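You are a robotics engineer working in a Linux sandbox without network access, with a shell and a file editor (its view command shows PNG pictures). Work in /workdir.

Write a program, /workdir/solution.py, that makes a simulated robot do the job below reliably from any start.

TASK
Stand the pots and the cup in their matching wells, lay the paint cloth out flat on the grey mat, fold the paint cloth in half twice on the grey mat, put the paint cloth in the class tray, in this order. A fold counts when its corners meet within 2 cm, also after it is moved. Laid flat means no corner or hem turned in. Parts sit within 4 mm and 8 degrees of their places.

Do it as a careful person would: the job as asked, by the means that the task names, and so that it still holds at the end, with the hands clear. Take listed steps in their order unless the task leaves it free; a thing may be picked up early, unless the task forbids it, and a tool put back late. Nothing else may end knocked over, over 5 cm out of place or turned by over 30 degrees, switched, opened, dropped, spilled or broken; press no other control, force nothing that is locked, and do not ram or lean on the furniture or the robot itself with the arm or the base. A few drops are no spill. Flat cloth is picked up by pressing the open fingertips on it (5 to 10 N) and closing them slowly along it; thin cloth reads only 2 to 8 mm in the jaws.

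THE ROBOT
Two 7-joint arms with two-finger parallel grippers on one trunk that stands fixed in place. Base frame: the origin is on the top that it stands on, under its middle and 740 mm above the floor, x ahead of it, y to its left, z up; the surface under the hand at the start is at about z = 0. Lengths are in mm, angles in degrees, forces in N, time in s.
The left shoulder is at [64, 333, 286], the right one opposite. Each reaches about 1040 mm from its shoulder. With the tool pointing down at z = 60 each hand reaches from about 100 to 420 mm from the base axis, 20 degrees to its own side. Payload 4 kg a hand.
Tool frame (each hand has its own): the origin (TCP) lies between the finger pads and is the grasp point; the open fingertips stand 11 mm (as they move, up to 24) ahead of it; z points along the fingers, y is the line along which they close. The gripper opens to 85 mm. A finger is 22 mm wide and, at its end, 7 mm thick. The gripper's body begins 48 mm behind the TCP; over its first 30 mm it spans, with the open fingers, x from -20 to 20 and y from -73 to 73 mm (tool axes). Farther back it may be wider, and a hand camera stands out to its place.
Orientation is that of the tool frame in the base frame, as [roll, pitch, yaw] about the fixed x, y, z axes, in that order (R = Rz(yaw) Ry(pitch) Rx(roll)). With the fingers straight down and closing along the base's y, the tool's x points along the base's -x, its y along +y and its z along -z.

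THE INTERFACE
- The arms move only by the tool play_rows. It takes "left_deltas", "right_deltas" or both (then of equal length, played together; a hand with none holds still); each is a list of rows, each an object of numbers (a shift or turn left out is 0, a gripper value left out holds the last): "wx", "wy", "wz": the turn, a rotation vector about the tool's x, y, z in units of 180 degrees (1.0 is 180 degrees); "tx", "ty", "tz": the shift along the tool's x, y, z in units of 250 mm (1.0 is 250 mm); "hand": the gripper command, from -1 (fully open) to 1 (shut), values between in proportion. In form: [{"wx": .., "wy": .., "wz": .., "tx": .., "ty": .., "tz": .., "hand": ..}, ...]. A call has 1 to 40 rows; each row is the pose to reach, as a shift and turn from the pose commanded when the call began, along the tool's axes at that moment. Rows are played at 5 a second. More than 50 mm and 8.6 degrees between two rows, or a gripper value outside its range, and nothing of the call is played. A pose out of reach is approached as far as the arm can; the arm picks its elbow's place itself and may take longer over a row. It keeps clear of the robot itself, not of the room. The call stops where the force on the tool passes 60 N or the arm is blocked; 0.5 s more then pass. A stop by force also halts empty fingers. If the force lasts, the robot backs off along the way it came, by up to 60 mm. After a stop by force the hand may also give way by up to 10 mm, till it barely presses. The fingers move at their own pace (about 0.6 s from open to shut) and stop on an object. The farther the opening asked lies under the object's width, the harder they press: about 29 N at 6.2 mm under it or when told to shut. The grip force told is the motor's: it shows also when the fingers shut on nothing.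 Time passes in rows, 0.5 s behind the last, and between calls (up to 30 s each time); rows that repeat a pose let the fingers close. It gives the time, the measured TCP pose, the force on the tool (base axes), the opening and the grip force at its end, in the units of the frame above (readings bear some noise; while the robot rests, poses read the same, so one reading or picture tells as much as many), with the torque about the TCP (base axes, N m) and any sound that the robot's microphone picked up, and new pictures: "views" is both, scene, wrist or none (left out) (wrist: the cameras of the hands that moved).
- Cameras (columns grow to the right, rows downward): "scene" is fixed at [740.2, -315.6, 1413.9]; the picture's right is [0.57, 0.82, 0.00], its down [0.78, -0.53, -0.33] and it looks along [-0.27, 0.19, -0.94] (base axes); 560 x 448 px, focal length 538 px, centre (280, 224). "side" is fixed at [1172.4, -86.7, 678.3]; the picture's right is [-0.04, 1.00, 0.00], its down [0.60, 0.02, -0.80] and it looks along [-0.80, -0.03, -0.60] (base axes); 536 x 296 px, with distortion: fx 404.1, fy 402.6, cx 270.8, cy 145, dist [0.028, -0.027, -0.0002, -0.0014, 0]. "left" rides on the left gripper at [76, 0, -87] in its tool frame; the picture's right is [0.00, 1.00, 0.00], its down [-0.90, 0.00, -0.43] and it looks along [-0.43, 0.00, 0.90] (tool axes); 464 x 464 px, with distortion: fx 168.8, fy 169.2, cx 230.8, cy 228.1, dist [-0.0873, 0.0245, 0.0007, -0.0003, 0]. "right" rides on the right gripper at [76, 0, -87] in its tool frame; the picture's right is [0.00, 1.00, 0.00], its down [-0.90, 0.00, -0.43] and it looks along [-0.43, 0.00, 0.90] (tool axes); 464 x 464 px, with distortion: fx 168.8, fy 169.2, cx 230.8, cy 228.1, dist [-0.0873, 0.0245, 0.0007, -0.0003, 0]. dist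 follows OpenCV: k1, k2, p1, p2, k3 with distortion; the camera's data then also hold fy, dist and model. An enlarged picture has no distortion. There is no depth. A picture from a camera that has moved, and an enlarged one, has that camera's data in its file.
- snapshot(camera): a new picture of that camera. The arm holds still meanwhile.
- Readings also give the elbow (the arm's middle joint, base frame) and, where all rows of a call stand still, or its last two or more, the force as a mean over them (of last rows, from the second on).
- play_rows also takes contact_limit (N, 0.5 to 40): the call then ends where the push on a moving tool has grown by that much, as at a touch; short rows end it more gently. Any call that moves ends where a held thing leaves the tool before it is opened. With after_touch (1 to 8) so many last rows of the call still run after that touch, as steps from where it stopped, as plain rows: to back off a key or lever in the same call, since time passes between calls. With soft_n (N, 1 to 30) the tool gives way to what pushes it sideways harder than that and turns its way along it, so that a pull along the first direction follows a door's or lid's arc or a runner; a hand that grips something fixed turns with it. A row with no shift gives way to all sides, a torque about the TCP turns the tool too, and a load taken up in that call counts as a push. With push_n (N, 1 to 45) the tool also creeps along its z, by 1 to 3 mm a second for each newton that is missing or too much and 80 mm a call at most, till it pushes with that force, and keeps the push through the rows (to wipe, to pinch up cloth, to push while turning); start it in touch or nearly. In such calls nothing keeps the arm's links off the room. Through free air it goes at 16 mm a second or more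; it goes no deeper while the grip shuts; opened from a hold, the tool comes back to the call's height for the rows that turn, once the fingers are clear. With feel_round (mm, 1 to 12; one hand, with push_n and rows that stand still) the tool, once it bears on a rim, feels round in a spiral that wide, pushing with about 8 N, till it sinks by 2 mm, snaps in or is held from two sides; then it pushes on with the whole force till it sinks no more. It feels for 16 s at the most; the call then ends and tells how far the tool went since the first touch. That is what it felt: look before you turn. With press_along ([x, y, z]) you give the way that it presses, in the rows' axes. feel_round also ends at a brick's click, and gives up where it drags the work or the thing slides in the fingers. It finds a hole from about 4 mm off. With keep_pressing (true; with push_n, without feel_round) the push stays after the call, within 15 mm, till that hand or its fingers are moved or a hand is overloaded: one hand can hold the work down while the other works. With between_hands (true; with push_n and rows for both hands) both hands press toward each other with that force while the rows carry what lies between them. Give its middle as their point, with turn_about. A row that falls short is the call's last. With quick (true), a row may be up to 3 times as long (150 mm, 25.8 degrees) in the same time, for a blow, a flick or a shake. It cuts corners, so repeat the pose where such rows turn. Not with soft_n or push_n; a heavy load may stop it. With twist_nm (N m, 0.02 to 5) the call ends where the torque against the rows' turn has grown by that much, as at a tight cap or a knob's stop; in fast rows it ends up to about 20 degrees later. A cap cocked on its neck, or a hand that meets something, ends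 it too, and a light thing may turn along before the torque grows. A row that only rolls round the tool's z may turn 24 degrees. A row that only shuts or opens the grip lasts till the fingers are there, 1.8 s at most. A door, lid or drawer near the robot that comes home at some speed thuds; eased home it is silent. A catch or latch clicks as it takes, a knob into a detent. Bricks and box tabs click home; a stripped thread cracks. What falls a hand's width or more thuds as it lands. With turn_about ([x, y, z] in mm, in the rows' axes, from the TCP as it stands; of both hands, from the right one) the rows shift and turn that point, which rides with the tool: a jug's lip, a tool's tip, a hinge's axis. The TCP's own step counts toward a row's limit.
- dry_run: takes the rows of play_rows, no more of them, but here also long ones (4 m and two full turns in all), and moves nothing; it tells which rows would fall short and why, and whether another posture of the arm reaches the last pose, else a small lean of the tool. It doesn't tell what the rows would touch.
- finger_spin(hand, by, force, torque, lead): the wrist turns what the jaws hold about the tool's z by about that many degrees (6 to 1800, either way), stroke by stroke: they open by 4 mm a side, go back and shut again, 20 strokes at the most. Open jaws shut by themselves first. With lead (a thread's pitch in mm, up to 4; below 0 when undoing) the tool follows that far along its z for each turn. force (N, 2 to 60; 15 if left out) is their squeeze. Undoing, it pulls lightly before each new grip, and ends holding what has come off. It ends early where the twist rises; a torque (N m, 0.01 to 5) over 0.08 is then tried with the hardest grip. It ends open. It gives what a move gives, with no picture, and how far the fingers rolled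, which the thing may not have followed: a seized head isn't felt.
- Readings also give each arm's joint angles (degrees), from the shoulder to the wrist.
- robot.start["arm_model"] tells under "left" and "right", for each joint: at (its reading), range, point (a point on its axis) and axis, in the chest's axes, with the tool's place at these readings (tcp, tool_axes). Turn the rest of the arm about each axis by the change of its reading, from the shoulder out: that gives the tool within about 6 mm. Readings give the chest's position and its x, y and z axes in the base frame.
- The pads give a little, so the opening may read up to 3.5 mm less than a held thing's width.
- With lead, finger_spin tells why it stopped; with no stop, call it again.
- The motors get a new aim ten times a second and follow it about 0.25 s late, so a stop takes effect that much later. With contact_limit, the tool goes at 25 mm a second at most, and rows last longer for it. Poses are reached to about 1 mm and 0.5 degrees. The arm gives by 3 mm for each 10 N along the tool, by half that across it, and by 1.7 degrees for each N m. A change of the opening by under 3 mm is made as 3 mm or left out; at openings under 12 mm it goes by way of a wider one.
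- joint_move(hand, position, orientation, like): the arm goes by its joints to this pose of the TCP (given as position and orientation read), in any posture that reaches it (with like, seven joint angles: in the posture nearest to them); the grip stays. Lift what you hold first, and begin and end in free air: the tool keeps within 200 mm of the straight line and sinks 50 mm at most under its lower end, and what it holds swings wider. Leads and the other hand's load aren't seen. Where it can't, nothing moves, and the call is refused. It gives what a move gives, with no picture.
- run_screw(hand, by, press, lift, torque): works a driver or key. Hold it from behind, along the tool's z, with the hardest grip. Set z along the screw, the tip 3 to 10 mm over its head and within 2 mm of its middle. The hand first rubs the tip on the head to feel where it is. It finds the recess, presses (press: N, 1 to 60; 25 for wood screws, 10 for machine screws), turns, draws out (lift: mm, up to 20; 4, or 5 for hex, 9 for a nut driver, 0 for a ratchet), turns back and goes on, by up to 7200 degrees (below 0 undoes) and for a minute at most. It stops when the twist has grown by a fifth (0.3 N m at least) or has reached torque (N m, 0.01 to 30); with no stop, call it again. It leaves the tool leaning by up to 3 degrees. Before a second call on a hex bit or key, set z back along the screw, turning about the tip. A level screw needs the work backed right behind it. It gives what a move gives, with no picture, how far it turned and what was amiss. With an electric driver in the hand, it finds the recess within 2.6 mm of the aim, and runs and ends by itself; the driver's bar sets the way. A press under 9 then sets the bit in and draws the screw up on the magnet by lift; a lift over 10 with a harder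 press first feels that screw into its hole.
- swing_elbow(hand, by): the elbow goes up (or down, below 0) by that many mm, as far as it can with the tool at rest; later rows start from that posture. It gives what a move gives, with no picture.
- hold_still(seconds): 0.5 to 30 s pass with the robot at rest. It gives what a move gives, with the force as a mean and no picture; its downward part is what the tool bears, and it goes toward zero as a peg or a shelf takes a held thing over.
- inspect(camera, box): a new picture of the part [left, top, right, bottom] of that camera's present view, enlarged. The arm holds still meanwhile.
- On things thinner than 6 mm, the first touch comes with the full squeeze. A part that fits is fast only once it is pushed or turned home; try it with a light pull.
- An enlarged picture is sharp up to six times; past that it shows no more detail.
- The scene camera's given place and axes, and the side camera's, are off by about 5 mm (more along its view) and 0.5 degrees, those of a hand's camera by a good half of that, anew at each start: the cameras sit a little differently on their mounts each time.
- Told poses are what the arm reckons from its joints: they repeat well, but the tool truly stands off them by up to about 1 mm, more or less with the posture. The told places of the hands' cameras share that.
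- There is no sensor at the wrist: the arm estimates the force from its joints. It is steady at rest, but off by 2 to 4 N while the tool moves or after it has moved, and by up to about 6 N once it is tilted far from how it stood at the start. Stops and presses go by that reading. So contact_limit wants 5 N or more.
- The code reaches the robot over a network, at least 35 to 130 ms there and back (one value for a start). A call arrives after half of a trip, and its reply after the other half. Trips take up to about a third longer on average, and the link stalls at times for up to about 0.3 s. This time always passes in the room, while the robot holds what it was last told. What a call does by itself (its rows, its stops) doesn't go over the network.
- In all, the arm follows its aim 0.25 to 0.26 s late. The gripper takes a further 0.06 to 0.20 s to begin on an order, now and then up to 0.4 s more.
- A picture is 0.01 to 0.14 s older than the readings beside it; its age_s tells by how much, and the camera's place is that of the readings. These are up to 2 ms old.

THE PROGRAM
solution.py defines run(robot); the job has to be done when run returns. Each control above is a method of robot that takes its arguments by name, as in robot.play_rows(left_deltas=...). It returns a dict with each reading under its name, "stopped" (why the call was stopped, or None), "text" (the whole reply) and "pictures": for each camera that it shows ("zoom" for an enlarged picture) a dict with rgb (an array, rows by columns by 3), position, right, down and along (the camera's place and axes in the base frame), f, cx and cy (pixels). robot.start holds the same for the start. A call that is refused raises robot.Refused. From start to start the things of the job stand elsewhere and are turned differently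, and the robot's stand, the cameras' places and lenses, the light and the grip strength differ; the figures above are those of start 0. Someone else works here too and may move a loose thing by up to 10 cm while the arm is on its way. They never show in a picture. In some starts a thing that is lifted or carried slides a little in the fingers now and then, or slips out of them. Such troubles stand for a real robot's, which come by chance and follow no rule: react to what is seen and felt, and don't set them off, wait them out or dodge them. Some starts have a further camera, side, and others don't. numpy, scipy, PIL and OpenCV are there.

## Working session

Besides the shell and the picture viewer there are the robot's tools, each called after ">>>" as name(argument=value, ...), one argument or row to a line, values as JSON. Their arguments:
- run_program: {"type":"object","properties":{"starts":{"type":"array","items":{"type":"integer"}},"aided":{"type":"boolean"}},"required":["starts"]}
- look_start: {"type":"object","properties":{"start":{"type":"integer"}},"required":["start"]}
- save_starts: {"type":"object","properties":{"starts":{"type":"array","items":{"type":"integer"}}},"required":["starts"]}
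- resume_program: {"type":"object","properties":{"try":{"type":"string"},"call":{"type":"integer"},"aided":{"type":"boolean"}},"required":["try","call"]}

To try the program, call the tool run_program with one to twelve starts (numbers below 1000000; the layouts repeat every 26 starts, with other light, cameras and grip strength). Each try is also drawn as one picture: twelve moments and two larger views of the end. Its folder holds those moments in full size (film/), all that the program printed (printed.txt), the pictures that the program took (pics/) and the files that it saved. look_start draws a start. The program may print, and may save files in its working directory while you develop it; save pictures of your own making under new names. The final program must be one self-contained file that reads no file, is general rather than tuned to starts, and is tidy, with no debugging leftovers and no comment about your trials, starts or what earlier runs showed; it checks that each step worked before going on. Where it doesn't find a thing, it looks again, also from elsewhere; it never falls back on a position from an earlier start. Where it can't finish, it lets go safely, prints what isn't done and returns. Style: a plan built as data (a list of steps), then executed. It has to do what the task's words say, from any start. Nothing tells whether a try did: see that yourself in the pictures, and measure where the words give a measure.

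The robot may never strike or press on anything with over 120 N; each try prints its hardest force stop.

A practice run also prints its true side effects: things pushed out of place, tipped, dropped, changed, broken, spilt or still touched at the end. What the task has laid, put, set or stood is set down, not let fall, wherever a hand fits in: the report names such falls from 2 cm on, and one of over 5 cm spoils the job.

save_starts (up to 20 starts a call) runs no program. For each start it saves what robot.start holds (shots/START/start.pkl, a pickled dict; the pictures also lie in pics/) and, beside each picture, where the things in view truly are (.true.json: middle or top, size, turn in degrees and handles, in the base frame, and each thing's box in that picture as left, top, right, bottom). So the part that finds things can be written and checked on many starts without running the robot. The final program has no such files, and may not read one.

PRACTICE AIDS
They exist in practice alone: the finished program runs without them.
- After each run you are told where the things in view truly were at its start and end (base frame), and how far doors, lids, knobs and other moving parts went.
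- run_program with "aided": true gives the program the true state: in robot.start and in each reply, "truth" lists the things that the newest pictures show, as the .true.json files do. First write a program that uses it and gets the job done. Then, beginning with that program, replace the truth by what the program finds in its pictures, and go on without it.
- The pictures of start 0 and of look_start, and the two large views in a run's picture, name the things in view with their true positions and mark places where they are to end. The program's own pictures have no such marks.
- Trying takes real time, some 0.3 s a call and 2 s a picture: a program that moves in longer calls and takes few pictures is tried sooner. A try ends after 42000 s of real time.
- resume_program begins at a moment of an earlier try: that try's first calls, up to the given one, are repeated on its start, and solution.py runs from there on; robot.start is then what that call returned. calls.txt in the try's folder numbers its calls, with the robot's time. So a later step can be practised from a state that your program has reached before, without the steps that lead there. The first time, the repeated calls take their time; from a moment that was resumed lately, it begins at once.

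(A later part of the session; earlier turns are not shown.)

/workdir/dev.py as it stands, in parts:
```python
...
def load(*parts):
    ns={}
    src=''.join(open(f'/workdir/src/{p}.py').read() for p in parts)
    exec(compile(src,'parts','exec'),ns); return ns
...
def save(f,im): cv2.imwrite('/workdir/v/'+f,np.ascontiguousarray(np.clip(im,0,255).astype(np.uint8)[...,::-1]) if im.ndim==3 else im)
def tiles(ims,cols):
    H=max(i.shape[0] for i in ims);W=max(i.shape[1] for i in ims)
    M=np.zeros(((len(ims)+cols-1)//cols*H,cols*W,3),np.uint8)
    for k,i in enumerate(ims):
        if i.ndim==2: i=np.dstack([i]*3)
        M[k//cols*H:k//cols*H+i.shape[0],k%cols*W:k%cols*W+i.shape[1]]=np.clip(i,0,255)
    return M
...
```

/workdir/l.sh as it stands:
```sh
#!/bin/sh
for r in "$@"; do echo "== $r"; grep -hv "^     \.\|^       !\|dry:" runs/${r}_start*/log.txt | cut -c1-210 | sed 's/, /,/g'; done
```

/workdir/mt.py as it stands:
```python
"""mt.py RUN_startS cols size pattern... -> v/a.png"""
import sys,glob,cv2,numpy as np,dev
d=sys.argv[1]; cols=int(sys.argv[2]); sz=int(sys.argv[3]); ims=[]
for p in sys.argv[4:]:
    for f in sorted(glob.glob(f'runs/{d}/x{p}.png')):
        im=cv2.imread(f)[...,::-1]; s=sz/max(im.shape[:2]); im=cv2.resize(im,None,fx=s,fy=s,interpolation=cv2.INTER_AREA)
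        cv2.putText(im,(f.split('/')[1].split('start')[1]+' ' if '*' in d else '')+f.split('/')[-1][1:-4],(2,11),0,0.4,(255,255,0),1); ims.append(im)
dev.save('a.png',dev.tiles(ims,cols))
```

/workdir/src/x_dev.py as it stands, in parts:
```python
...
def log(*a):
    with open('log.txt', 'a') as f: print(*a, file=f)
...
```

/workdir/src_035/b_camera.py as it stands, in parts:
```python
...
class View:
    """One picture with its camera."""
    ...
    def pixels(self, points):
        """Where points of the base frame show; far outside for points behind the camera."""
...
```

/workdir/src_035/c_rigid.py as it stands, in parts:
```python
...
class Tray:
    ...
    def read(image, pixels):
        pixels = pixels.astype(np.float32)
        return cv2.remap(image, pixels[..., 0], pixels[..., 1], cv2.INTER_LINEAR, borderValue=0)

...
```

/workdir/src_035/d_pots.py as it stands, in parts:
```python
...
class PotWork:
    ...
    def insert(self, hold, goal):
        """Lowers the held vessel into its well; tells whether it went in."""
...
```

```bash
cd /workdir; ./l.sh 043 044 | grep -v "^HEM\|plan"; python3 mt.py '04[34]_start7' 6 250 '*' 2>/dev/null || python3 - <<'E'
import glob,cv2,dev
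ims=[]
for f in sorted(glob.glob('runs/04[34]_start7/x*.png')):
    im=cv2.imread(f)[...,::-1]; s=250/max(im.shape[:2]); ims.append(cv2.resize(im,None,fx=s,fy=s,interpolation=cv2.INTER_AREA))
dev.save('a.png',dev.tiles(ims,6))
E
```

```text
== 043
VARIANT {'drag': 34,'dy': 3}
PINCH {'right': (3.9,7,np.float64(3.1))}
PIC 1 tent 346.2 ('[[482,261,5],[466,-107,4],[464,-109,3],[481,259,1]]',0.48) {'left': ([461,80,4],180,49.5),'right': ([359,81,24],180,3.9)}
PINCH {'left': (4.5,2,-4.5)}
PIC 2 shut 368.6 ('[[482,261,5],[471,-99,4],[469,-101,3],[481,259,1]]',0.47) {'left': ([463,80,7],180,4.5),'right': ([360,81,24],180,3.9)}
PIC 3 foldlift 369.9 ('[[480,251,5],[474,-86,4],[472,-89,3],[479,249,1]]',0.44) {'left': ([463,81,50],180,4.5),'right': ([359,81,50],180,3.9)}
PIC 4 foldhang 378.5 ('[[699,72,32],[734,64,31],[728,61,21],[715,65,25]]',0.07) {'left': ([737,49,208],270,4.5),'right': ([738,-53,209],270,3.6)}
PIC 5 foldlaid 384.1 ('[[619,78,1],[629,74,8],[631,74,7],[631,69,1]]',0.24) {'left': ([456,49,19],270,4.5),'right': ([457,-55,18],270,3.9)}
SIGHT 1 right 391.1 ('[[620,78,1],[629,74,8],[631,74,7],[631,69,1]]',0.26) [(1,4,1,1.0,1.0),(3,133,-1,0.99,1.0)]
FOLDED excess [1.1 7.1 6.6 7.7] 0.267 1.001 TRUE (10,5,14)
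TWICE True [[429.0,71.0],[435.0,-66.0],[637.0,-66.0],[632.0,77.0]] 14
END 391.1 657
== 044
VARIANT {'drag': 46,'dy': -3,'hover': 7,'hover2': 12}
PINCH {'right': (3.9,6,np.float64(2.4))}
PIC 1 tent 346.9 ('[[491,238,6],[489,-89,4],[487,-92,3],[490,237,1]]',0.45) {'left': ([451,74,7],180,49.5),'right': ([347,74,24],180,3.6)}
PINCH {'left': (5.7,-3,-12)}
PIC 2 shut 355.1 ('[[491,236,6],[490,-84,4],[488,-86,3],[490,235,1]]',0.44) {'left': ([452,74,16],180,5.7),'right': ([347,74,24],180,3.6)}
PIC 3 foldlift 356.4 ('[[490,226,5],[491,-73,4],[489,-75,3],[489,224,1]]',0.41) {'left': ([451,74,50],180,5.7),'right': ([347,75,50],180,3.6)}
PIC 4 foldhang 365.2 ('[[700,79,41],[740,83,38],[733,82,32],[717,76,31]]',0.06) {'left': ([738,51,207],270,5.7),'right': ([737,-54,209],270,3.6)}
PIC 5 foldlaid 370.7 ('[[610,87,1],[620,87,7],[622,86,6],[624,77,1]]',0.23) {'left': ([458,49,18],270,6.0),'right': ([457,-55,19],270,3.6)}
SIGHT 1 right 377.8 ('[[610,87,1],[620,87,7],[622,86,6],[624,77,1]]',0.26) [(1,2,1,1.0,1.0),(3,128,-1,1.0,1.0)]
FOLDED excess [3.7 7.3 5.  9.2] 0.269 1.001 TRUE (10,9,17)
TWICE True [[419.0,72.0],[434.0,-66.0],[637.0,-52.0],[623.0,88.0]] 17
END 377.8 619
```

View /workdir/v/a.png

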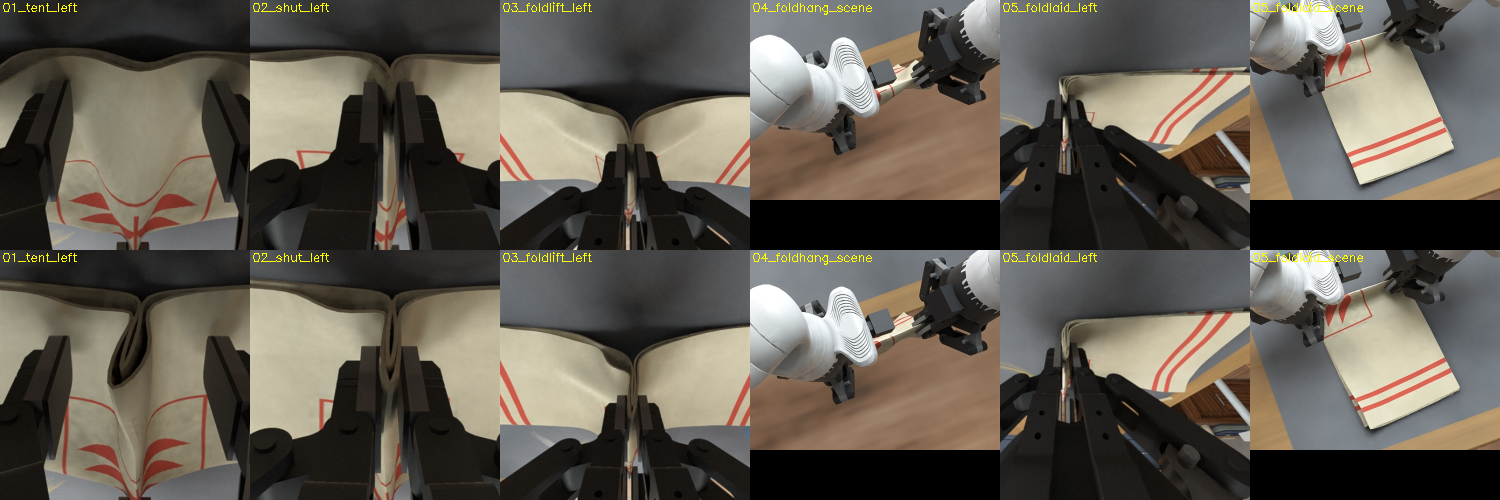

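```bash
cd /workdir; sed -n '140,165p' runs/043_start7/calls.txt | tr '\n' ';'; echo; for d in runs/037_start*; do echo "== $d"; awk '/DONE find the grey/{f=1} f&&/^SIGHT|^SPAN|^MISHAP|^PINCH|^FLAT|^TROUBLE|^DONE/{print} /^FLAT/{exit}' $d/log.txt | python3 -c "
import sys,re
o=[]
for l in sys.stdin:
    if l.startswith('SIGHT'):
        m=re.match(r'SIGHT (\d+) (\w+) ([\d.]+) (.*?\)|None) (.*)',l); sh=re.search(r', ([\d.]+)\)',m[4]); o.append('s%s@%d:%s/%d'%(m[1],float(m[3]),sh[1] if sh else '-',m[5].count('(')))
    elif l.startswith('SPAN'): o.append('['+re.sub(r' \{.*','',l[5:].strip()).replace('long or diagonal','LD').replace('short or more','SM')+']')
    elif l.startswith('PINCH'): o.append('P'+','.join(re.findall(r'\(([\d.]+),',l)))
    else: o.append(l.strip()[:34].replace('DONE find the grey mat','T0'))
print(' '.join(o))"; done
```

```text
140 329.9 s snapshot;141 329.9 s dry_run;142 334.7 s play_rows;143 336.8 s play_rows;144 344.4 s play_rows;145 346.2 s play_rows;146 346.2 s snapshot;147 346.3 s inspect;148 368.6 s play_rows;149 368.7 s snapshot;150 368.7 s inspect;151 369.9 s play_rows;152 369.9 s snapshot;153 370.0 s inspect;154 378.5 s play_rows;155 378.5 s snapshot;156 378.6 s inspect;157 384.1 s play_rows;158 384.2 s snapshot;159 384.3 s inspect;160 384.3 s inspect;161 386.7 s play_rows;162 391.1 s play_rows;163 391.1 s inspect;
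== runs/037_start1
T0 174.1 s1@179:0.28/1 P2.9 s2@215:0.37/2 P3.6 [LD 440] s3@252:0.53/2 P2.9 [LD 373] s4@285:0.12/0 MISHAP the hands found no way to t s5@307:0.39/1 P5.2 [LD 395] s6@343:0.56/2 P3.1 [LD 374] s7@371:0.44/1 P3.1 [LD 191] s8@416:0.35/1 P10.4 [LD 437] s9@445:0.42/2 P2.9 [LD 376] s10@479:0.15/0 MISHAP the hands found no way to t s11@503:0.44/2 P6.0 [LD 432] s12@540:0.52/2 P3.1 [LD 376] s13@580:0.77/4 s14@601:1.0/4 FLAT 601.4 1.0
== runs/037_start13
T0 169.7 s1@174:0.28/0 P3.5 s2@210:0.37/1 P2.7 [LD 354] s3@248:0.77/2 s4@255:0.78/2 P2.7,2.7 [short 247] s5@298:0.84/2 s6@326:1.0/4 FLAT 326.7 1.0
== runs/037_start16
T0 153.1 s1@157:0.3/1 P2.9 s2@192:0.37/2 P3.6 [LD 439] s3@226:0.42/1 MISHAP the hands found no way to t s4@251:0.44/2 P2.9 [LD 439] s5@292:0.51/3 s6@299:0.51/3 P3.2 s7@334:0.4/2 P3.2 [LD 436] s8@369:0.49/2 P7.2 [LD 362] s9@401:0.09/0 MISHAP the hands found no way to t s10@423:0.36/3 P1.1 [LD 440] s11@456:0.25/1 P6.5 [LD 440] s12@492:0.26/2 s13@500:0.26/2 s14@503:0.26/1 P3.2 s15@535:0.34/2 P3.2 [LD 440] s16@568:0.52/2 P2.9 [SM 217] s17@612:0.45/0 P4.0 [LD 387] s18@645:0.5/2 P2.9 [SM 255] s19@680:0.82/2 s20@700:0.99/4 FLAT 700.7 0.99
== runs/037_start17
T0 391.9 s1@397:0.31/1 P2.8 s2@437:0.39/2 P4.4 [LD 439] s3@471:0.47/2 P4.0 [LD 362] s4@512:0.3/3 P8.0 [LD 374] s5@556:0.11/0 MISHAP the hands found no way to t s6@579:0.38/3 P3.6 [LD 439] s7@622:0.52/3 s8@635:0.53/3 P2.4 s9@668:0.45/2 P4.0 [LD 437] s10@710:0.54/2 P2.8 [LD 372] s11@740:0.7/4 s12@771:1.0/4 P2.4,3.2 [long 372] s13@804:0.81/3 s14@829:1.0/4 FLAT 829.1 1.0
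== runs/037_start20
T0 134.6 s1@139:0.3/1 P3.6 s2@176:0.4/2 P4.4 [LD 439] s3@217:0.49/2 P4.0 MISHAP the cloth left the left han s4@259:0.47/1 P5.1 [LD 432] s5@295:0.39/2 P6.1 [LD 373] s6@327:0.34/3 P4.0 [LD 378] s7@363:0.58/4 s8@370:0.6/4 P6.8,4.4 [long 377] s9@404:0.09/0 MISHAP the hands found no way to t s10@426:0.38/3 P4.4 [LD 431] s11@460:0.5/3 s12@468:0.51/3 P3.6 s13@502:0.44/2 P5.1 [LD 438] s14@537:0.45/2 P2.5 [SM 211] s15@576:0.37/2 P3.2 [LD 408] s16@611:0.59/1 P5.1 [LD 369] s17@643:0.77/4 s18@663:0.99/4 FLAT 663.1 0.99
== runs/037_start22
T0 172.6 s1@178:0.28/0 P2.0 s2@213:0.39/2 P2.3 [LD 400] s3@251:0.43/2 P3.5 [LD 360] s4@283:0.6/3 s5@291:0.64/4 P3.5,2.3 [long 376] s6@325:0.73/3 s7@346:1.0/4 FLAT 346.6 1.0
== runs/037_start31
T0 151.6 s1@156:0.29/2 P3.2 s2@193:0.39/2 P2.3 [LD 439] s3@223:0.53/3 s4@230:0.54/3 P2.3 s5@261:0.46/2 P4.0 [LD 439] s6@296:0.55/3 s7@302:0.56/3 P2.3 s8@333:0.41/2 P2.3 [LD 439] s9@370:0.53/3 s10@377:0.55/3 P2.3 s11@409:0.43/1 P2.3 [LD 437] s12@438:0.5/3 P5.2 [LD 431] s13@474:0.4/2 P3.6 [LD 411] s14@510:0.39/2 P10.8 [LD 400] s15@541:0.66/4 s16@548:0.68/4 P7.2,4.4 [long 370] s17@583:0.77/3 s18@603:1.0/4 FLAT 603.7 1.0
== runs/037_start4
T0 135.4 s1@140:0.3/0 P3.6 s2@177:0.39/1 P7.2 [LD 306] s3@220:0.43/2 P3.2 [LD 432] s4@255:0.5/1 P2.9 [LD 334] s5@290:0.49/3 P2.5 [LD 367] s6@319:0.06/0 MISHAP the hands found no way to t s7@340:0.38/0 P2.5 [LD 408] s8@372:0.54/3 P2.9 [LD 380] s9@404:0.79/4 s10@423:1.0/4 FLAT 423.9 1.0
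== runs/037_start5
T0 139.3 s1@144:0.29/2 P2.4 s2@176:0.41/2 P4.8 [LD 437] s3@217:0.57/2 s4@224:0.58/2 P4.4 s5@259:0.38/2 P4.0 [LD 437] s6@294:0.53/3 P2.4 [LD 373] s7@322:0.08/0 MISHAP the hands found no way to t s8@345:0.36/2 P7.2 [LD 436] s9@374:0.41/1 P4.0 [LD 410] s10@403:0.41/3 s11@409:0.45/4 P3.2,5.2 [long 373] s12@444:0.1/0 MISHAP the hands found no way to t s13@467:0.41/2 P3.6 [LD 438] s14@502:0.56/3 s15@508:0.57/3 P2.4,1.6 [short 263] s16@548:0.79/2 s17@569:0.99/4 FLAT 569.3 0.99
== runs/037_start6
T0 138.7 s1@143:0.3/1 P3.6 s2@179:0.62/2 P2.7 [LD 431] s3@216:0.62/2 s4@223:0.63/2 P2.4 s5@253:0.44/2 P2.4 [LD 436] s6@291:0.54/4 s7@297:0.57/5 P7.2,3.3 [long 381] s8@331:0.12/0 MISHAP the hands found no way to t s9@353:0.34/2 P4.8 [LD 438] s10@388:0.32/3 P2.4 [LD 438] s11@417:0.35/1 P3.9 [LD 393] s12@450:0.4/1 P4.8 [LD 392] s13@483:0.47/1 P2.1 [LD 186] s14@527:0.41/3 P9.6 [LD 437] s15@557:0.38/2 P2.7 [LD 417] s16@589:0.42/2 P3.3 [LD 385] s17@621:0.15/0 MISHAP the hands found no way to t s18@644:0.44/2 P2.7 [LD 438] s19@677:0.49/3 s20@683:0.51/4 P2.7,3.9 [long 363] s21@716:0.08/0 MISHAP the hands found no way to t s22@739:0.35/1 P4.5 [LD 432] s23@774:0.41/2 P4.5 [LD 435] s24@806:0.52/3 P2.4 [LD 364] TROUBLE time
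== runs/037_start7
T0 146.6 s1@151:0.3/0 P3.6 s2@187:0.6/2 P3.9 [LD 412] s3@221:0.61/2 s4@228:0.62/2 P4.8,3.9 [short 244] s5@266:0.8/2 s6@288:1.0/4 FLAT 288.3 1.0
== runs/037_start8
T0 216.1 s1@221:0.27/2 P7.7 s2@254:0.43/2 P5.1 [LD 439] s3@296:0.57/2 s4@304:0.59/2 P4.8 s5@339:0.41/2 P5.6 [LD 439] s6@375:0.54/2 P3.5 MISHAP the cloth left the left han s7@416:0.32/2 P4.8 [LD 438] s8@451:0.41/2 P6.7 [LD 389] s9@486:0.44/3 P3.5 [LD 369] s10@516:0.42/2 P4.5 [LD 169] s11@565:0.52/2 P7.7 [LD 423] s12@599:0.55/3 s13@607:0.56/3 P8.0 s14@643:0.39/2 P6.7 MISHAP the cloth left the right ha s15@686:0.36/2 P8.0 [LD 438] s16@718:0.45/2 P2.9 [LD 364] s17@747:0.1/0 MISHAP the hands found no way to t s18@771:0.47/1 P4.5 [LD 438] s19@804:0.41/1 P1.9 MISHAP the cloth left the right ha s20@845:0.36/2 P2.4 MISHAP the cloth left the right ha s21@880:0.4/2 TROUBLE time
```

```bash
cd /workdir && ls runs/037_start1/pics | sed -n '100,112p' | tr '\n' ' '; cat > hg.py <<'E'
import sys,glob,re,cv2,numpy as np,dev,json
run=sys.argv[1]; ims=[]
for d in sorted(glob.glob(f'runs/{run}_start*')):
    L=open(d+'/log.txt').read().split('\n'); calls=[l.split() for l in open(d+'/calls.txt')]
    snaps=[(int(c[0]),float(c[1])) for c in calls if len(c)>3 and c[3]=='snapshot']
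    scenes=sorted(glob.glob(d+'/pics/*scene.png')); T={}
    for i,l in enumerate(L):
        m=re.match(r'SPAN (.*?) (\d+) ',l)
        if m and 358<int(m[2])<382:
            pk=[x for x in L[i:i+40] if x.startswith('PEEK')][:2]; nx=[x for x in L[i:i+80] if x.startswith('SIGHT')][:1]
            if not nx: continue
            sh=re.search(r', ([\d.]+)\)',nx[0]); sh=float(sh[1]) if sh else 0
            print(d[-7:],m[2],[p.split()[2] for p in pk],[p.split()[-1] for p in pk],sh,re.search(r"'(.*)'",pk[0])[1])
E
python3 hg.py 037; ls runs/037_start1/pics | wc -l; cat runs/037_start1/pics/$(ls runs/037_start1/pics | grep json | sed -n 40p) | head -c 600
```

```text
156_left.png 157_zoom.json 157_zoom.png 164_left.json 164_left.png 165_zoom.json 165_zoom.png 174_scene.json 174_scene.png 177_scene.json 177_scene.png 179_left.json 179_left.png _start1 373 ['None', 'None'] ['0.18)', '0.32)'] 0.12 [[388,157,199],[424,-44,173],[402,-68,322],[404,328,322]]
_start1 374 ['None', 'None'] ['0.2)', '0.38)'] 0.44 [[397,331,337],[388,47,148],[387,-70,340],[391,314,373]]
_start1 376 ['None', 'None'] ['0.16)', '0.28)'] 0.15 [[412,274,159],[391,139,218],[385,-64,323],[420,315,318]]
_start1 376 ['None', 'None'] ['0.1)', '0.76)'] 0.77 [[413,334,133],[398,-56,131],[388,-61,309],[391,329,313]]
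start16 362 ['None', 'None'] ['0.19)', '0.3)'] 0.09 [[402,344,215],[383,86,184],[421,-61,309],[383,320,334]]
start17 362 ['None', 'None'] ['0.2)', '0.29)'] 0.3 [[385,178,182],[415,-84,271],[386,-69,339],[406,325,324]]
start17 374 ['None', 'None'] ['0.18)', '0.3)'] 0.11 [[357,194,193],[401,-60,338],[403,-71,353],[399,325,322]]
start17 372 ['None', 'None'] ['0.1)', '0.74)'] 0.7 [[402,325,307],[397,-69,319],[408,-74,135],[382,302,146]]
start17 372 ['None', 'None'] ['0.09)', '0.8)'] 0.81 [[390,334,130],[403,-59,113],[394,-73,322],[379,313,326]]
start20 373 ['None', 'None'] ['0.19)', '0.32)'] 0.34 [[387,247,156],[399,-61,344],[395,-66,320],[386,327,308]]
start20 378 ['None', 'None'] ['0.18)', '0.6)'] 0.58 [[398,294,145],[391,-88,203],[454,-48,318],[384,326,310]]
start20 377 ['None', 'None'] ['0.15)', '0.58)'] 0.09 [[399,350,227],[412,-28,140],[426,-72,338],[404,324,357]]
start20 369 ['None', 'None'] ['0.1)', '0.76)'] 0.77 [[405,-59,121],[402,326,132],[396,325,310],[401,-73,321]]
start22 360 ['None', 'None'] ['0.14)', '0.55)'] 0.6 [[406,201,322],[392,-192,305],[374,-172,140],[423,168,191]]
start22 376 ['None', 'None'] ['0.08)', '0.73)'] 0.73 [[413,199,133],[404,-190,132],[389,-196,307],[389,198,307]]
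start31 370 ['None', 'None'] ['0.14)', '0.76)'] 0.77 [[403,-69,115],[370,311,138],[384,320,330],[397,-72,321]]
_start4 367 ['None', 'None'] ['0.19)', '0.32)'] 0.06 [[365,167,225],[443,-21,156],[380,-70,313],[388,326,308]]
_start4 380 ['None', 'None'] ['0.09)', '0.77)'] 0.79 [[396,314,118],[400,-74,137],[395,-71,312],[395,327,323]]
_start5 373 ['None', 'None'] ['0.15)', '0.28)'] 0.08 [[408,324,241],[383,73,186],[414,-67,307],[386,324,306]]
_start5 373 ['None', 'None'] ['0.12)', '0.68)'] 0.1 [[388,327,327],[391,-70,327],[382,-97,191],[402,290,118]]
_start6 381 ['None', 'None'] ['0.12)', '0.63)'] 0.12 [[367,318,336],[391,-76,306],[393,-66,133],[379,316,161]]
_start6 363 ['None', 'None'] ['0.14)', '0.53)'] 0.08 [[380,-63,198],[391,288,134],[386,326,309],[380,-40,299]]
_start8 369 ['None', 'None'] ['0.19)', '0.38)'] 0.42 [[464,320,321],[381,40,156],[412,-71,303],[393,288,242]]
_start8 364 ['None', 'None'] ['0.19)', '0.31)'] 0.1 [[405,-68,316],[391,324,326],[423,340,270],[409,82,190]]
274
{"position": [425.1, -308.4, 509.1], "right": [-0.9982, -0.0604, -0.0031], "down": [-0.0557, 0.8993, 0.4337], "along": [-0.0234, 0.4331, -0.901], "f": 168.8, "cx": 230.8, "cy": 228.1, "fy": 169.2, "dist": [-0.0873, 0.0245, 0.0007, -0.0003, 0], "model": "radial", "age_s": 0.022}
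```

```bash
cd /workdir && cat > hg.py <<'E'
import sys,glob,re,cv2,numpy as np,dev,json
sys.path.insert(0,'.'); import solution as S
run=sys.argv[1]; ims=[]; which=int(sys.argv[2]); lim=float(sys.argv[3])
for d in sorted(glob.glob(f'runs/{run}_start*')):
    L=open(d+'/log.txt').read().split('\n'); calls={int(c[0]):float(c[1]) for c in (l.split() for l in open(d+'/calls.txt')) if c and c[0].isdigit()}
    scenes=[(calls.get(int(f.split('/')[-1][:3]),0),f) for f in sorted(glob.glob(d+'/pics/*scene.png'))]
    for i,l in enumerate(L):
        m=re.match(r'SPAN (.*?) (\d+) ',l)
        if m and 358<int(m[2])<382:
            ks=[k for k in range(i,min(i+40,len(L))) if L[k].startswith('PEEK')][:2]; nx=[x for x in L[i:i+80] if x.startswith('SIGHT')][:1]
            if not nx: continue
            sh=re.search(r', ([\d.]+)\)',nx[0]); sh=float(sh[1]) if sh else 0
            if sh>lim: continue
            t=float([re.search(r't=([\d.]+)',x)[1] for x in L[:ks[which]] if x.startswith('     .')][-1])
            f=min(scenes,key=lambda s:abs(s[0]-t))[1]; J=json.load(open(f[:-3]+'json')); im=cv2.imread(f)[...,::-1]; J['rgb']=im
            c=S.View(J).pixels([[400,125,230] if which==0 else [560,125,0]])[0].astype(int); r=135 if which==0 else 115
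            im=np.pad(im,((r,r),(r,r),(0,0)))[c[1]:c[1]+2*r,c[0]:c[0]+2*r]; im=cv2.resize(im,(280,280))
            cv2.putText(im,d.split('start')[1]+' t%d %.2f'%(t,sh),(2,12),0,0.45,(255,255,0),1); ims.append(im)
dev.save('a.png',dev.tiles(ims[:15],5))
E
python3 hg.py 037 1 0.5
```

```text
(no output)
```

View /workdir/v/a.png

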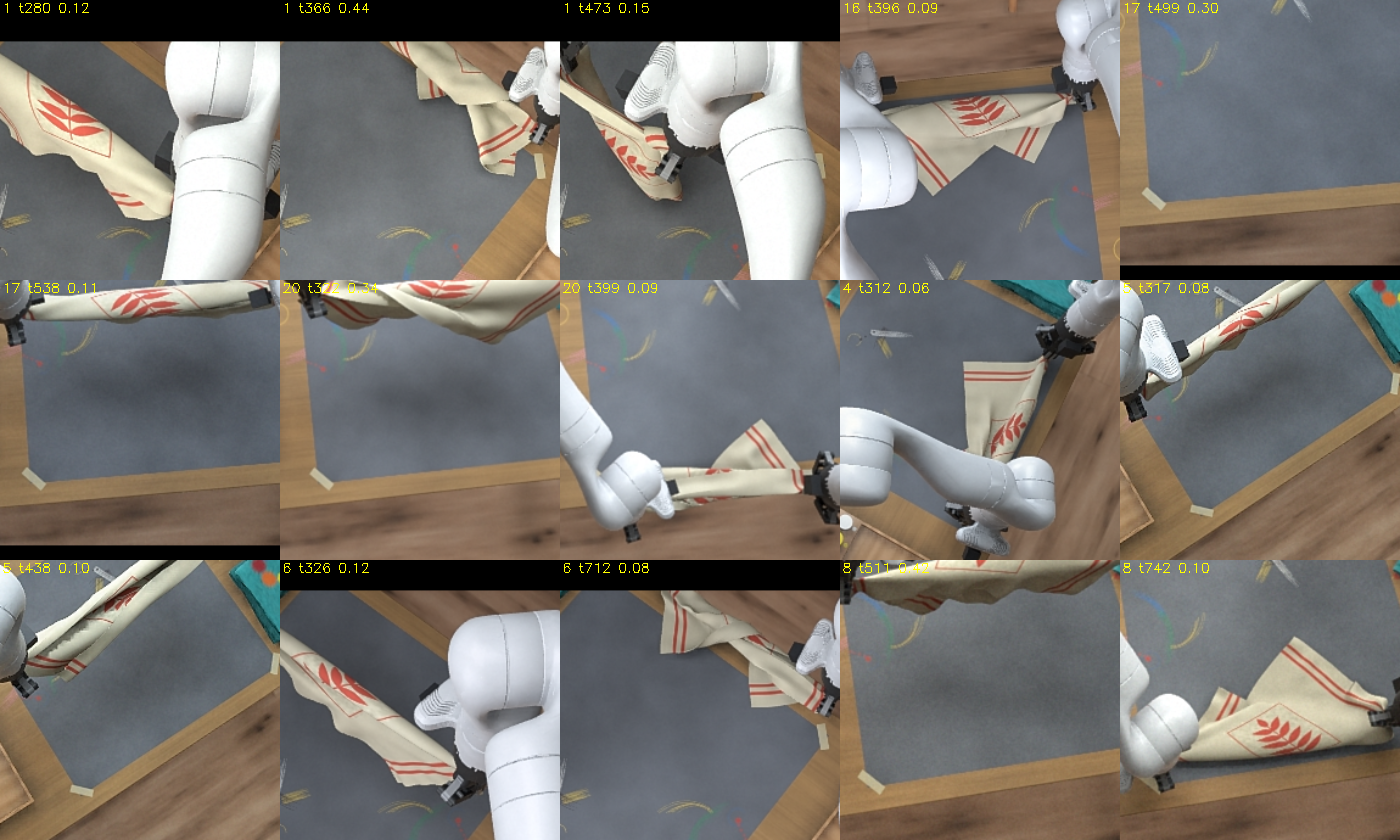

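```bash
cd /workdir; python3 - <<'E'
import cv2,dev
ims=[]
for s,ks in ((31,(3,4,6,7)),(16,(5,6)),(17,(7,8)),(20,(11,12)),(5,(3,4)),(6,(3,4)),(8,(3,4))):
    for k in ks:
        im=cv2.imread(f'runs/037_start{s}/sight{k:02d}.png')[...,::-1]; im=cv2.resize(im,(250,250),interpolation=cv2.INTER_AREA); cv2.putText(im,f'{s} s{k}',(2,12),0,0.45,(255,255,0),1); ims.append(im)
dev.save('a.png',dev.tiles(ims,6))
E
awk '/^SIGHT 3 /{f=1} f{print} /^SIGHT 5 /{exit}' runs/037_start31/log.txt | grep -v "^     \." | cut -c1-260
```

```text
SIGHT 3 left 223.4 ('[[447,221,1],[615,-98,14],[478,22,1],[649,308,1]]', 0.53) [(2, 2, -1, 1.0, 1.0), (0, 0, 1, 0.99, 1.0), (3, 21, -1, 0.85, 1.0)]
SIGHT 4 right 230.9 ('[[447,221,1],[618,-104,1],[478,22,1],[649,308,1]]', 0.54) [(2, 2, -1, 0.99, 1.0), (0, 1, 1, 0.99, 1.0), (3, 22, -1, 0.86, 1.0)]
  plan 66 15 2 (Corner(xy=array([446.49115696, 221.93708948]), course=np.float64(-64.98504644003754), side=1, score=0.9948130249977112, tip=1.0), array([-0.93969262,  0.34202014])) {'left': (115, [-0.0, 0.0])}
   dry: every row is in reach
   press left 8.3 1.8
PINCH {'left': (2.3, 8)}
SIGHT 5 right 261.6 ('[[282,181,134],[578,102,1],[670,148,6],[424,161,1]]', 0.46) [(2, 3, 1, 0.99, 1.0), (1, 98, -1, 0.92, 1.0)]
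```

View /workdir/v/a.png

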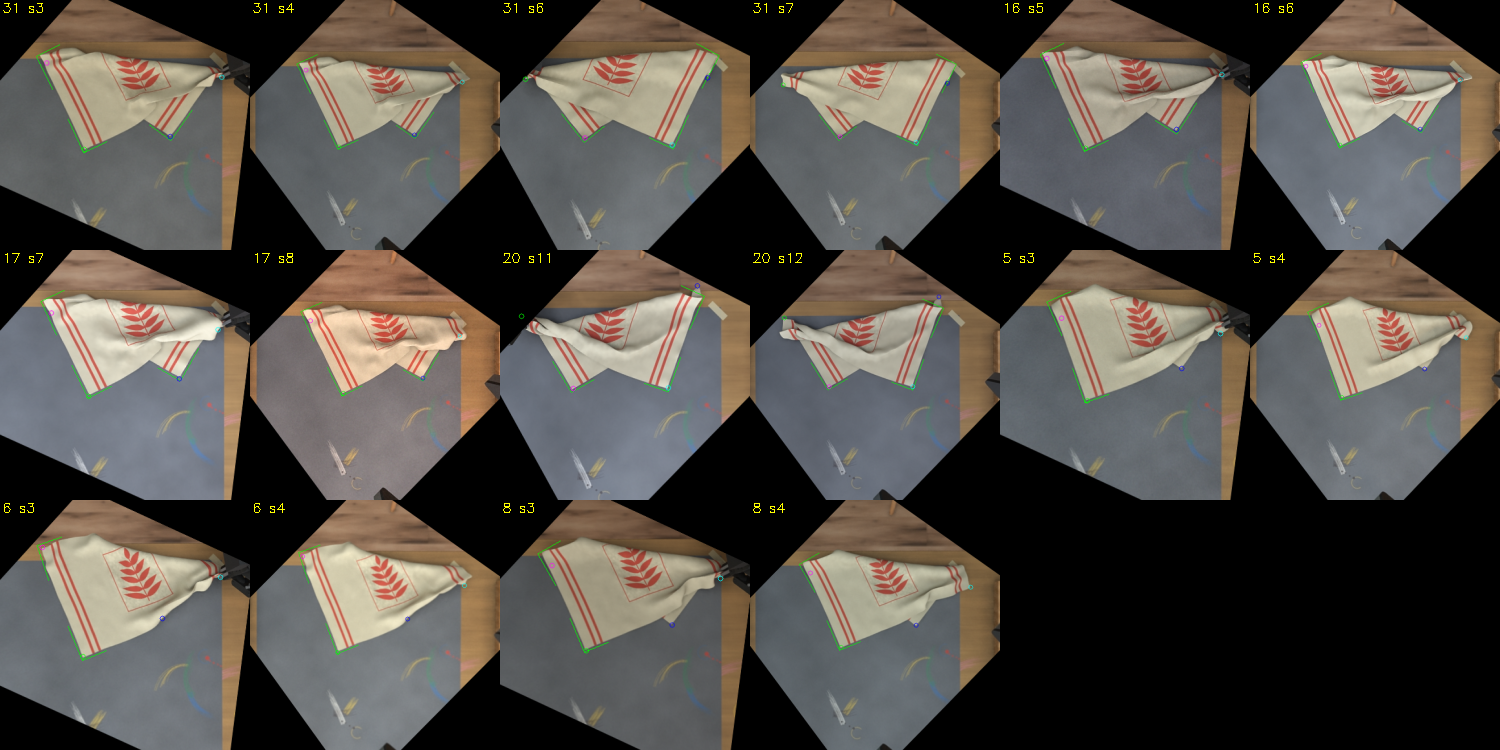

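```bash
cd /workdir && for d in runs/037_start*; do echo "== $d $(grep -h '^FOLDED\|^CYCLE\|^GRASP' $d/log.txt | sed 's/FOLDED excess/F/; s/  */ /g; s/, /,/g' | awk '/^F/{printf "%s | ", $0} /^CYCLE/{printf "%s %s %s>%s\n     ", $3,$4,$5,$7} /^GRASP/{printf "g%s ", $5}')"; done | cut -c1-230 | head -60; grep -n "class Tray" -A32 src/*.py | cut -c1-150 | head -60
```

```text
== runs/037_start1 F [5.8 4.3 5.3 2.1] 0.521 1.003 TRUE (393,386,393) | F [ 2.4 7.2 13.9 12.7] 0.277 0.995 TRUE (10,12,17) | g6.5 F [ 1.9 7.6 13.6 10.7] 0.276 0.997 TRUE (10,10,18) | s24 4.4 17>18
     g7.5 F [ 0.5 6.3 13.3 7. ] 0.271 0.999 TRUE (9,8,17) | s42 4.7 18>18
     g3.1 F [-3.7 2.9 21.5 -2. ] 0.26 0.979 TRUE (9,22,33) | edge 2.1 18>33
     g3.6 F [ 26.4 -55.4 22.4 5.1] 0.227 0.939 TRUE (9,17,27) | corner 3.6 33>27
     
== runs/037_start13 F [9.5 2.5 4.8 1.9] 0.52 1.005 TRUE (390,390,392) | F [1. 6.9 7.2 7.7] 0.265 0.993 TRUE (8,10,10) | g6.8 F [0.6 1.1 6.5 8.5] 0.261 0.997 TRUE (3,8,9) | s32 4.1 10>10
     g3.5 F [-1.6 -6.7 6.1 8.6] 0.255 1.0 TRUE (2,8,8) | corner 3.5 10>9
     g5.9 F [-3.5 -4.3 9.7 7.3] 0.255 0.993 TRUE (25,5,30) | hard 1.9 9>31
     g4.3 F [ 44.2 43.4 -12.1 -17.7] 0.281 0.981 TRUE (29,3,36) | edge 3.5 31>37
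     
== runs/037_start16 F [11.7 2.3 3.6 1.2] 0.518 1.003 TRUE (389,392,392) | F [3.1 7.8 4.2 5.2] 0.265 0.998 TRUE (7,5,10) | g3.6 F [-0.3 9.6 7.2 7.4] 0.266 0.994 TRUE (4,5,14) | edge 2.5 10>14
     g11.5 F [ 0.9 4. 4.7 13.2] 0.264 0.99 TRUE (6,4,16) | s24 2.2 14>16
     g4.3 
== runs/037_start17 F [ 7.2 1.4 11.8 0.7] 0.515 0.998 TRUE (398,394,402) | F [ 3.2 4.9 -1.6 17.7] 0.264 0.995 TRUE (2,15,31) | g4.4 F [-8. 2.8 10.2 19.1] 0.259 0.975 TRUE (1,15,41) | edge 2.0 31>41
     g2.4 F [-1.6 4.1 16. 34.9] 0.279 0.971 TRUE (11,28,55) | s24 2.4 41>55
     g4.4 F [-9.3 -8.9 21.7 37.8] 0.267 0.967 TRUE (10,28,54) | corner 4.4 55>55
     g4.8 F [64.2 45.6 -4.8 -0.3] 0.308 0.928 TRUE (11,61,81) | s42 2.8 55>81
     
== runs/037_start20 F [10.2 0.3 2.5 4.3] 0.517 1.0 TRUE (388,386,389) | F [ 4.7 10.3 20.3 28. ] 0.287 0.961 TRUE (39,30,56) | g3.6 F [ 0. 12.4 22.4 29.8] 0.288 0.963 TRUE (39,31,55) | edge 1.5 56>56
     g3.2 F [-4.6 7.1 27.6 33.4] 0.284 0.955 TRUE (40,26,58) | s24 2.1 56>58
     g4.8 F [-14.6 -15.7 37.4 43.4] 0.265 0.941 TRUE (42,25,57) | corner 4.8 58>57
     
== runs/037_start22 F [4.5 5.2 8.8 1.9] 0.525 1.007 TRUE (397,394,398) | F [2.5 7.6 5.5 5.6] 0.267 1.002 TRUE (5,10,12) | g6.4 F [1. 4.7 5.7 9.2] 0.265 1.0 TRUE (5,7,12) | s32 4.3 12>12
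     g4.1 F [-3.2 -1. 6.7 10.7] 0.26 1.004 TRUE (5,5,12) | corner 4.1 12>12
     g6.7 F [-15.9 -1.9 11.7 9.3] 0.25 1.001 TRUE (4,14,22) | hard 6.4 12>22
     g6.4 F [ 26.4 6.1 -17.8 -1.6] 0.255 0.992 TRUE (5,50,50) | edge 4.3 22>50
     
== runs/037_start31 F [8.3 2.2 6.1 2.9] 0.521 1.004 TRUE (393,389,395) | F [-11.5 0.9 102.4 112. ] 0.318 0.803 TRUE (7,29,129) | g2.0 F [-11.6 9. 103.9 117.7] 0.322 0.793 TRUE (6,27,130) | s32 2.0 129>130
     g3.6 F [-16.7 -0.6 115.3 115.2] 0.313 0.778 TRUE (2,32,133) | corner 3.6 130>133
     g4.8 F [-10.1 28. 81.1 29.1] 0.301 0.868 TRUE (3,29,137) | hard 2.9 133>137
     g3.6 F [ 26.9 8.2 105.5 -19.4] 0.296 0.841 TRUE (8,23,128) | edge 2.9 137>128
     
== runs/037_start4 F [ 1.9 4.5 11. 1.5] 0.517 0.996 TRUE (397,394,398) | F [ 3.8 4.6 9.5 16.2] 0.274 0.993 TRUE (10,12,35) | g3.2 F [ 1. 0.7 32.4 32.4] 0.288 0.955 TRUE (14,42,67) | s24 2.2 35>67
     g7.2 F [ 3.6 2.1 40. 38.3] 0.295 0.93 TRUE (20,58,81) | s42 2.9 67>81
     g4.7 F [-6. 6.4 51.2 39.6] 0.293 0.914 TRUE (20,69,90) | edge 1.4 81>90
     g3.6 F [ 33.6 -22. 10.4 -0.7] 0.248 0.936 TRUE (22,57,81) | corner 3.6 90>82
     
== runs/037_start5 F [ 8.9 0.4 12. 3.5] 0.522 1.003 TRUE (395,392,398) | F [-6.6 5. 53.8 72.2] 0.304 0.894 TRUE (16,8,99) | g2.0 F [-6.5 8.1 53.1 74. ] 0.307 0.897 TRUE (17,8,100) | s24 2.0 100>100
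     g2.0 F [-8.2 9.3 53.5 71.5] 0.305 0.896 TRUE (16,8,100) | s42 2.0 100>100
     g4.0 F [-17.2 4.9 59.8 79.3] 0.292 0.868 TRUE (16,9,103) | edge 3.6 100>103
     g10.0 F [50.8 5.1 1.1 5.2] 0.241 0.849 TRUE (6,12,100) | corner 10.0 103>100
     
== runs/037_start6 
== runs/037_start7 F [9.9 3. 9.9 0.8] 0.522 1.004 TRUE (395,396,398) | F [2.4 7.5 4.5 9.4] 0.267 1.0 TRUE (9,5,15) | g6.9 F [0.1 6.8 5.2 7.3] 0.265 1.003 TRUE (7,5,15) | s42 4.5 15>15
     g4.8 F [ 0.6 0. 3.4 17.5] 0.262 0.989 TRUE (23,0,36) | edge 2.1 15>36
     g3.6 F [-0.3 12.9 13.1 21.7] 0.277 0.975 TRUE (48,20,57) | s24 2.1 36>57
     g3.9 F [ 39.8 27.2 -36.8 7.6] 0.26 0.963 TRUE (35,21,40) | hard 3.3 57>41
     
== runs/037_start8 
src/c_rigid.py:12:class Tray:
src/c_rigid.py-13-    """The class tray. Its own axes: u from the wells to the open part, v along the wells."""
src/c_rigid.py-14-
src/c_rigid.py-15-    TOP, FLOOR = 20.0, 6.0
src/c_rigid.py-16-    DOTS = np.array([(-68.0, -51.8 + 38.0 * k) for k in range(5)])
src/c_rigid.py-17-    POT_WELLS = DOTS - (24.0, 0.0)
src/c_rigid.py-18-    CUP_WELL = np.array([-90.0, -93.4])
src/c_rigid.py-19-    BAY, BAY_SIZE = np.array([27.0, 0.0]), np.array([174.0, 234.0])
src/c_rigid.py-20-
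src/c_rigid.py-21-    def __init__(self, centre, yaw, paints):
src/c_rigid.py-22-        self.centre, self.yaw, self.paints = np.array(centre, float), float(yaw), list(paints)
src/c_rigid.py-23-
src/c_rigid.py-24-    @property
src/c_rigid.py-25-    def axes(self):
src/c_rigid.py-26-        return np.array([along(self.yaw), along(self.yaw + 90)])
src/c_rigid.py-27-
src/c_rigid.py-28-    def place(self, uv):
src/c_rigid.py-29-        return self.centre + np.asarray(uv, float) @ self.axes
src/c_rigid.py-30-
src/c_rigid.py-31-    def local(self, xy):
src/c_rigid.py-32-        return (np.asarray(xy, float)[..., :2] - self.centre) @ self.axes.T
src/c_rigid.py-33-
src/c_rigid.py-34-    def holds(self, xy, margin=0.0):
src/c_rigid.py-35-        """Whether these places all lie in the tray's open part."""
src/c_rigid.py-36-        return bool((np.abs(self.local(xy) - self.BAY) < self.BAY_SIZE / 2 + margin).all())
src/c_rigid.py-37-
src/c_rigid.py-38-    def well(self, vessel):
src/c_rigid.py-39-        return self.place(self.CUP_WELL if vessel is CUP else self.POT_WELLS[self.paints.index(vessel.paint)])
src/c_rigid.py-40-
src/c_rigid.py-41-    def dots(self):
src/c_rigid.py-42-        return np.column_stack([self.place(self.DOTS), np.full(5, self.TOP)])
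src/c_rigid.py-43-
src/c_rigid.py-44-
```

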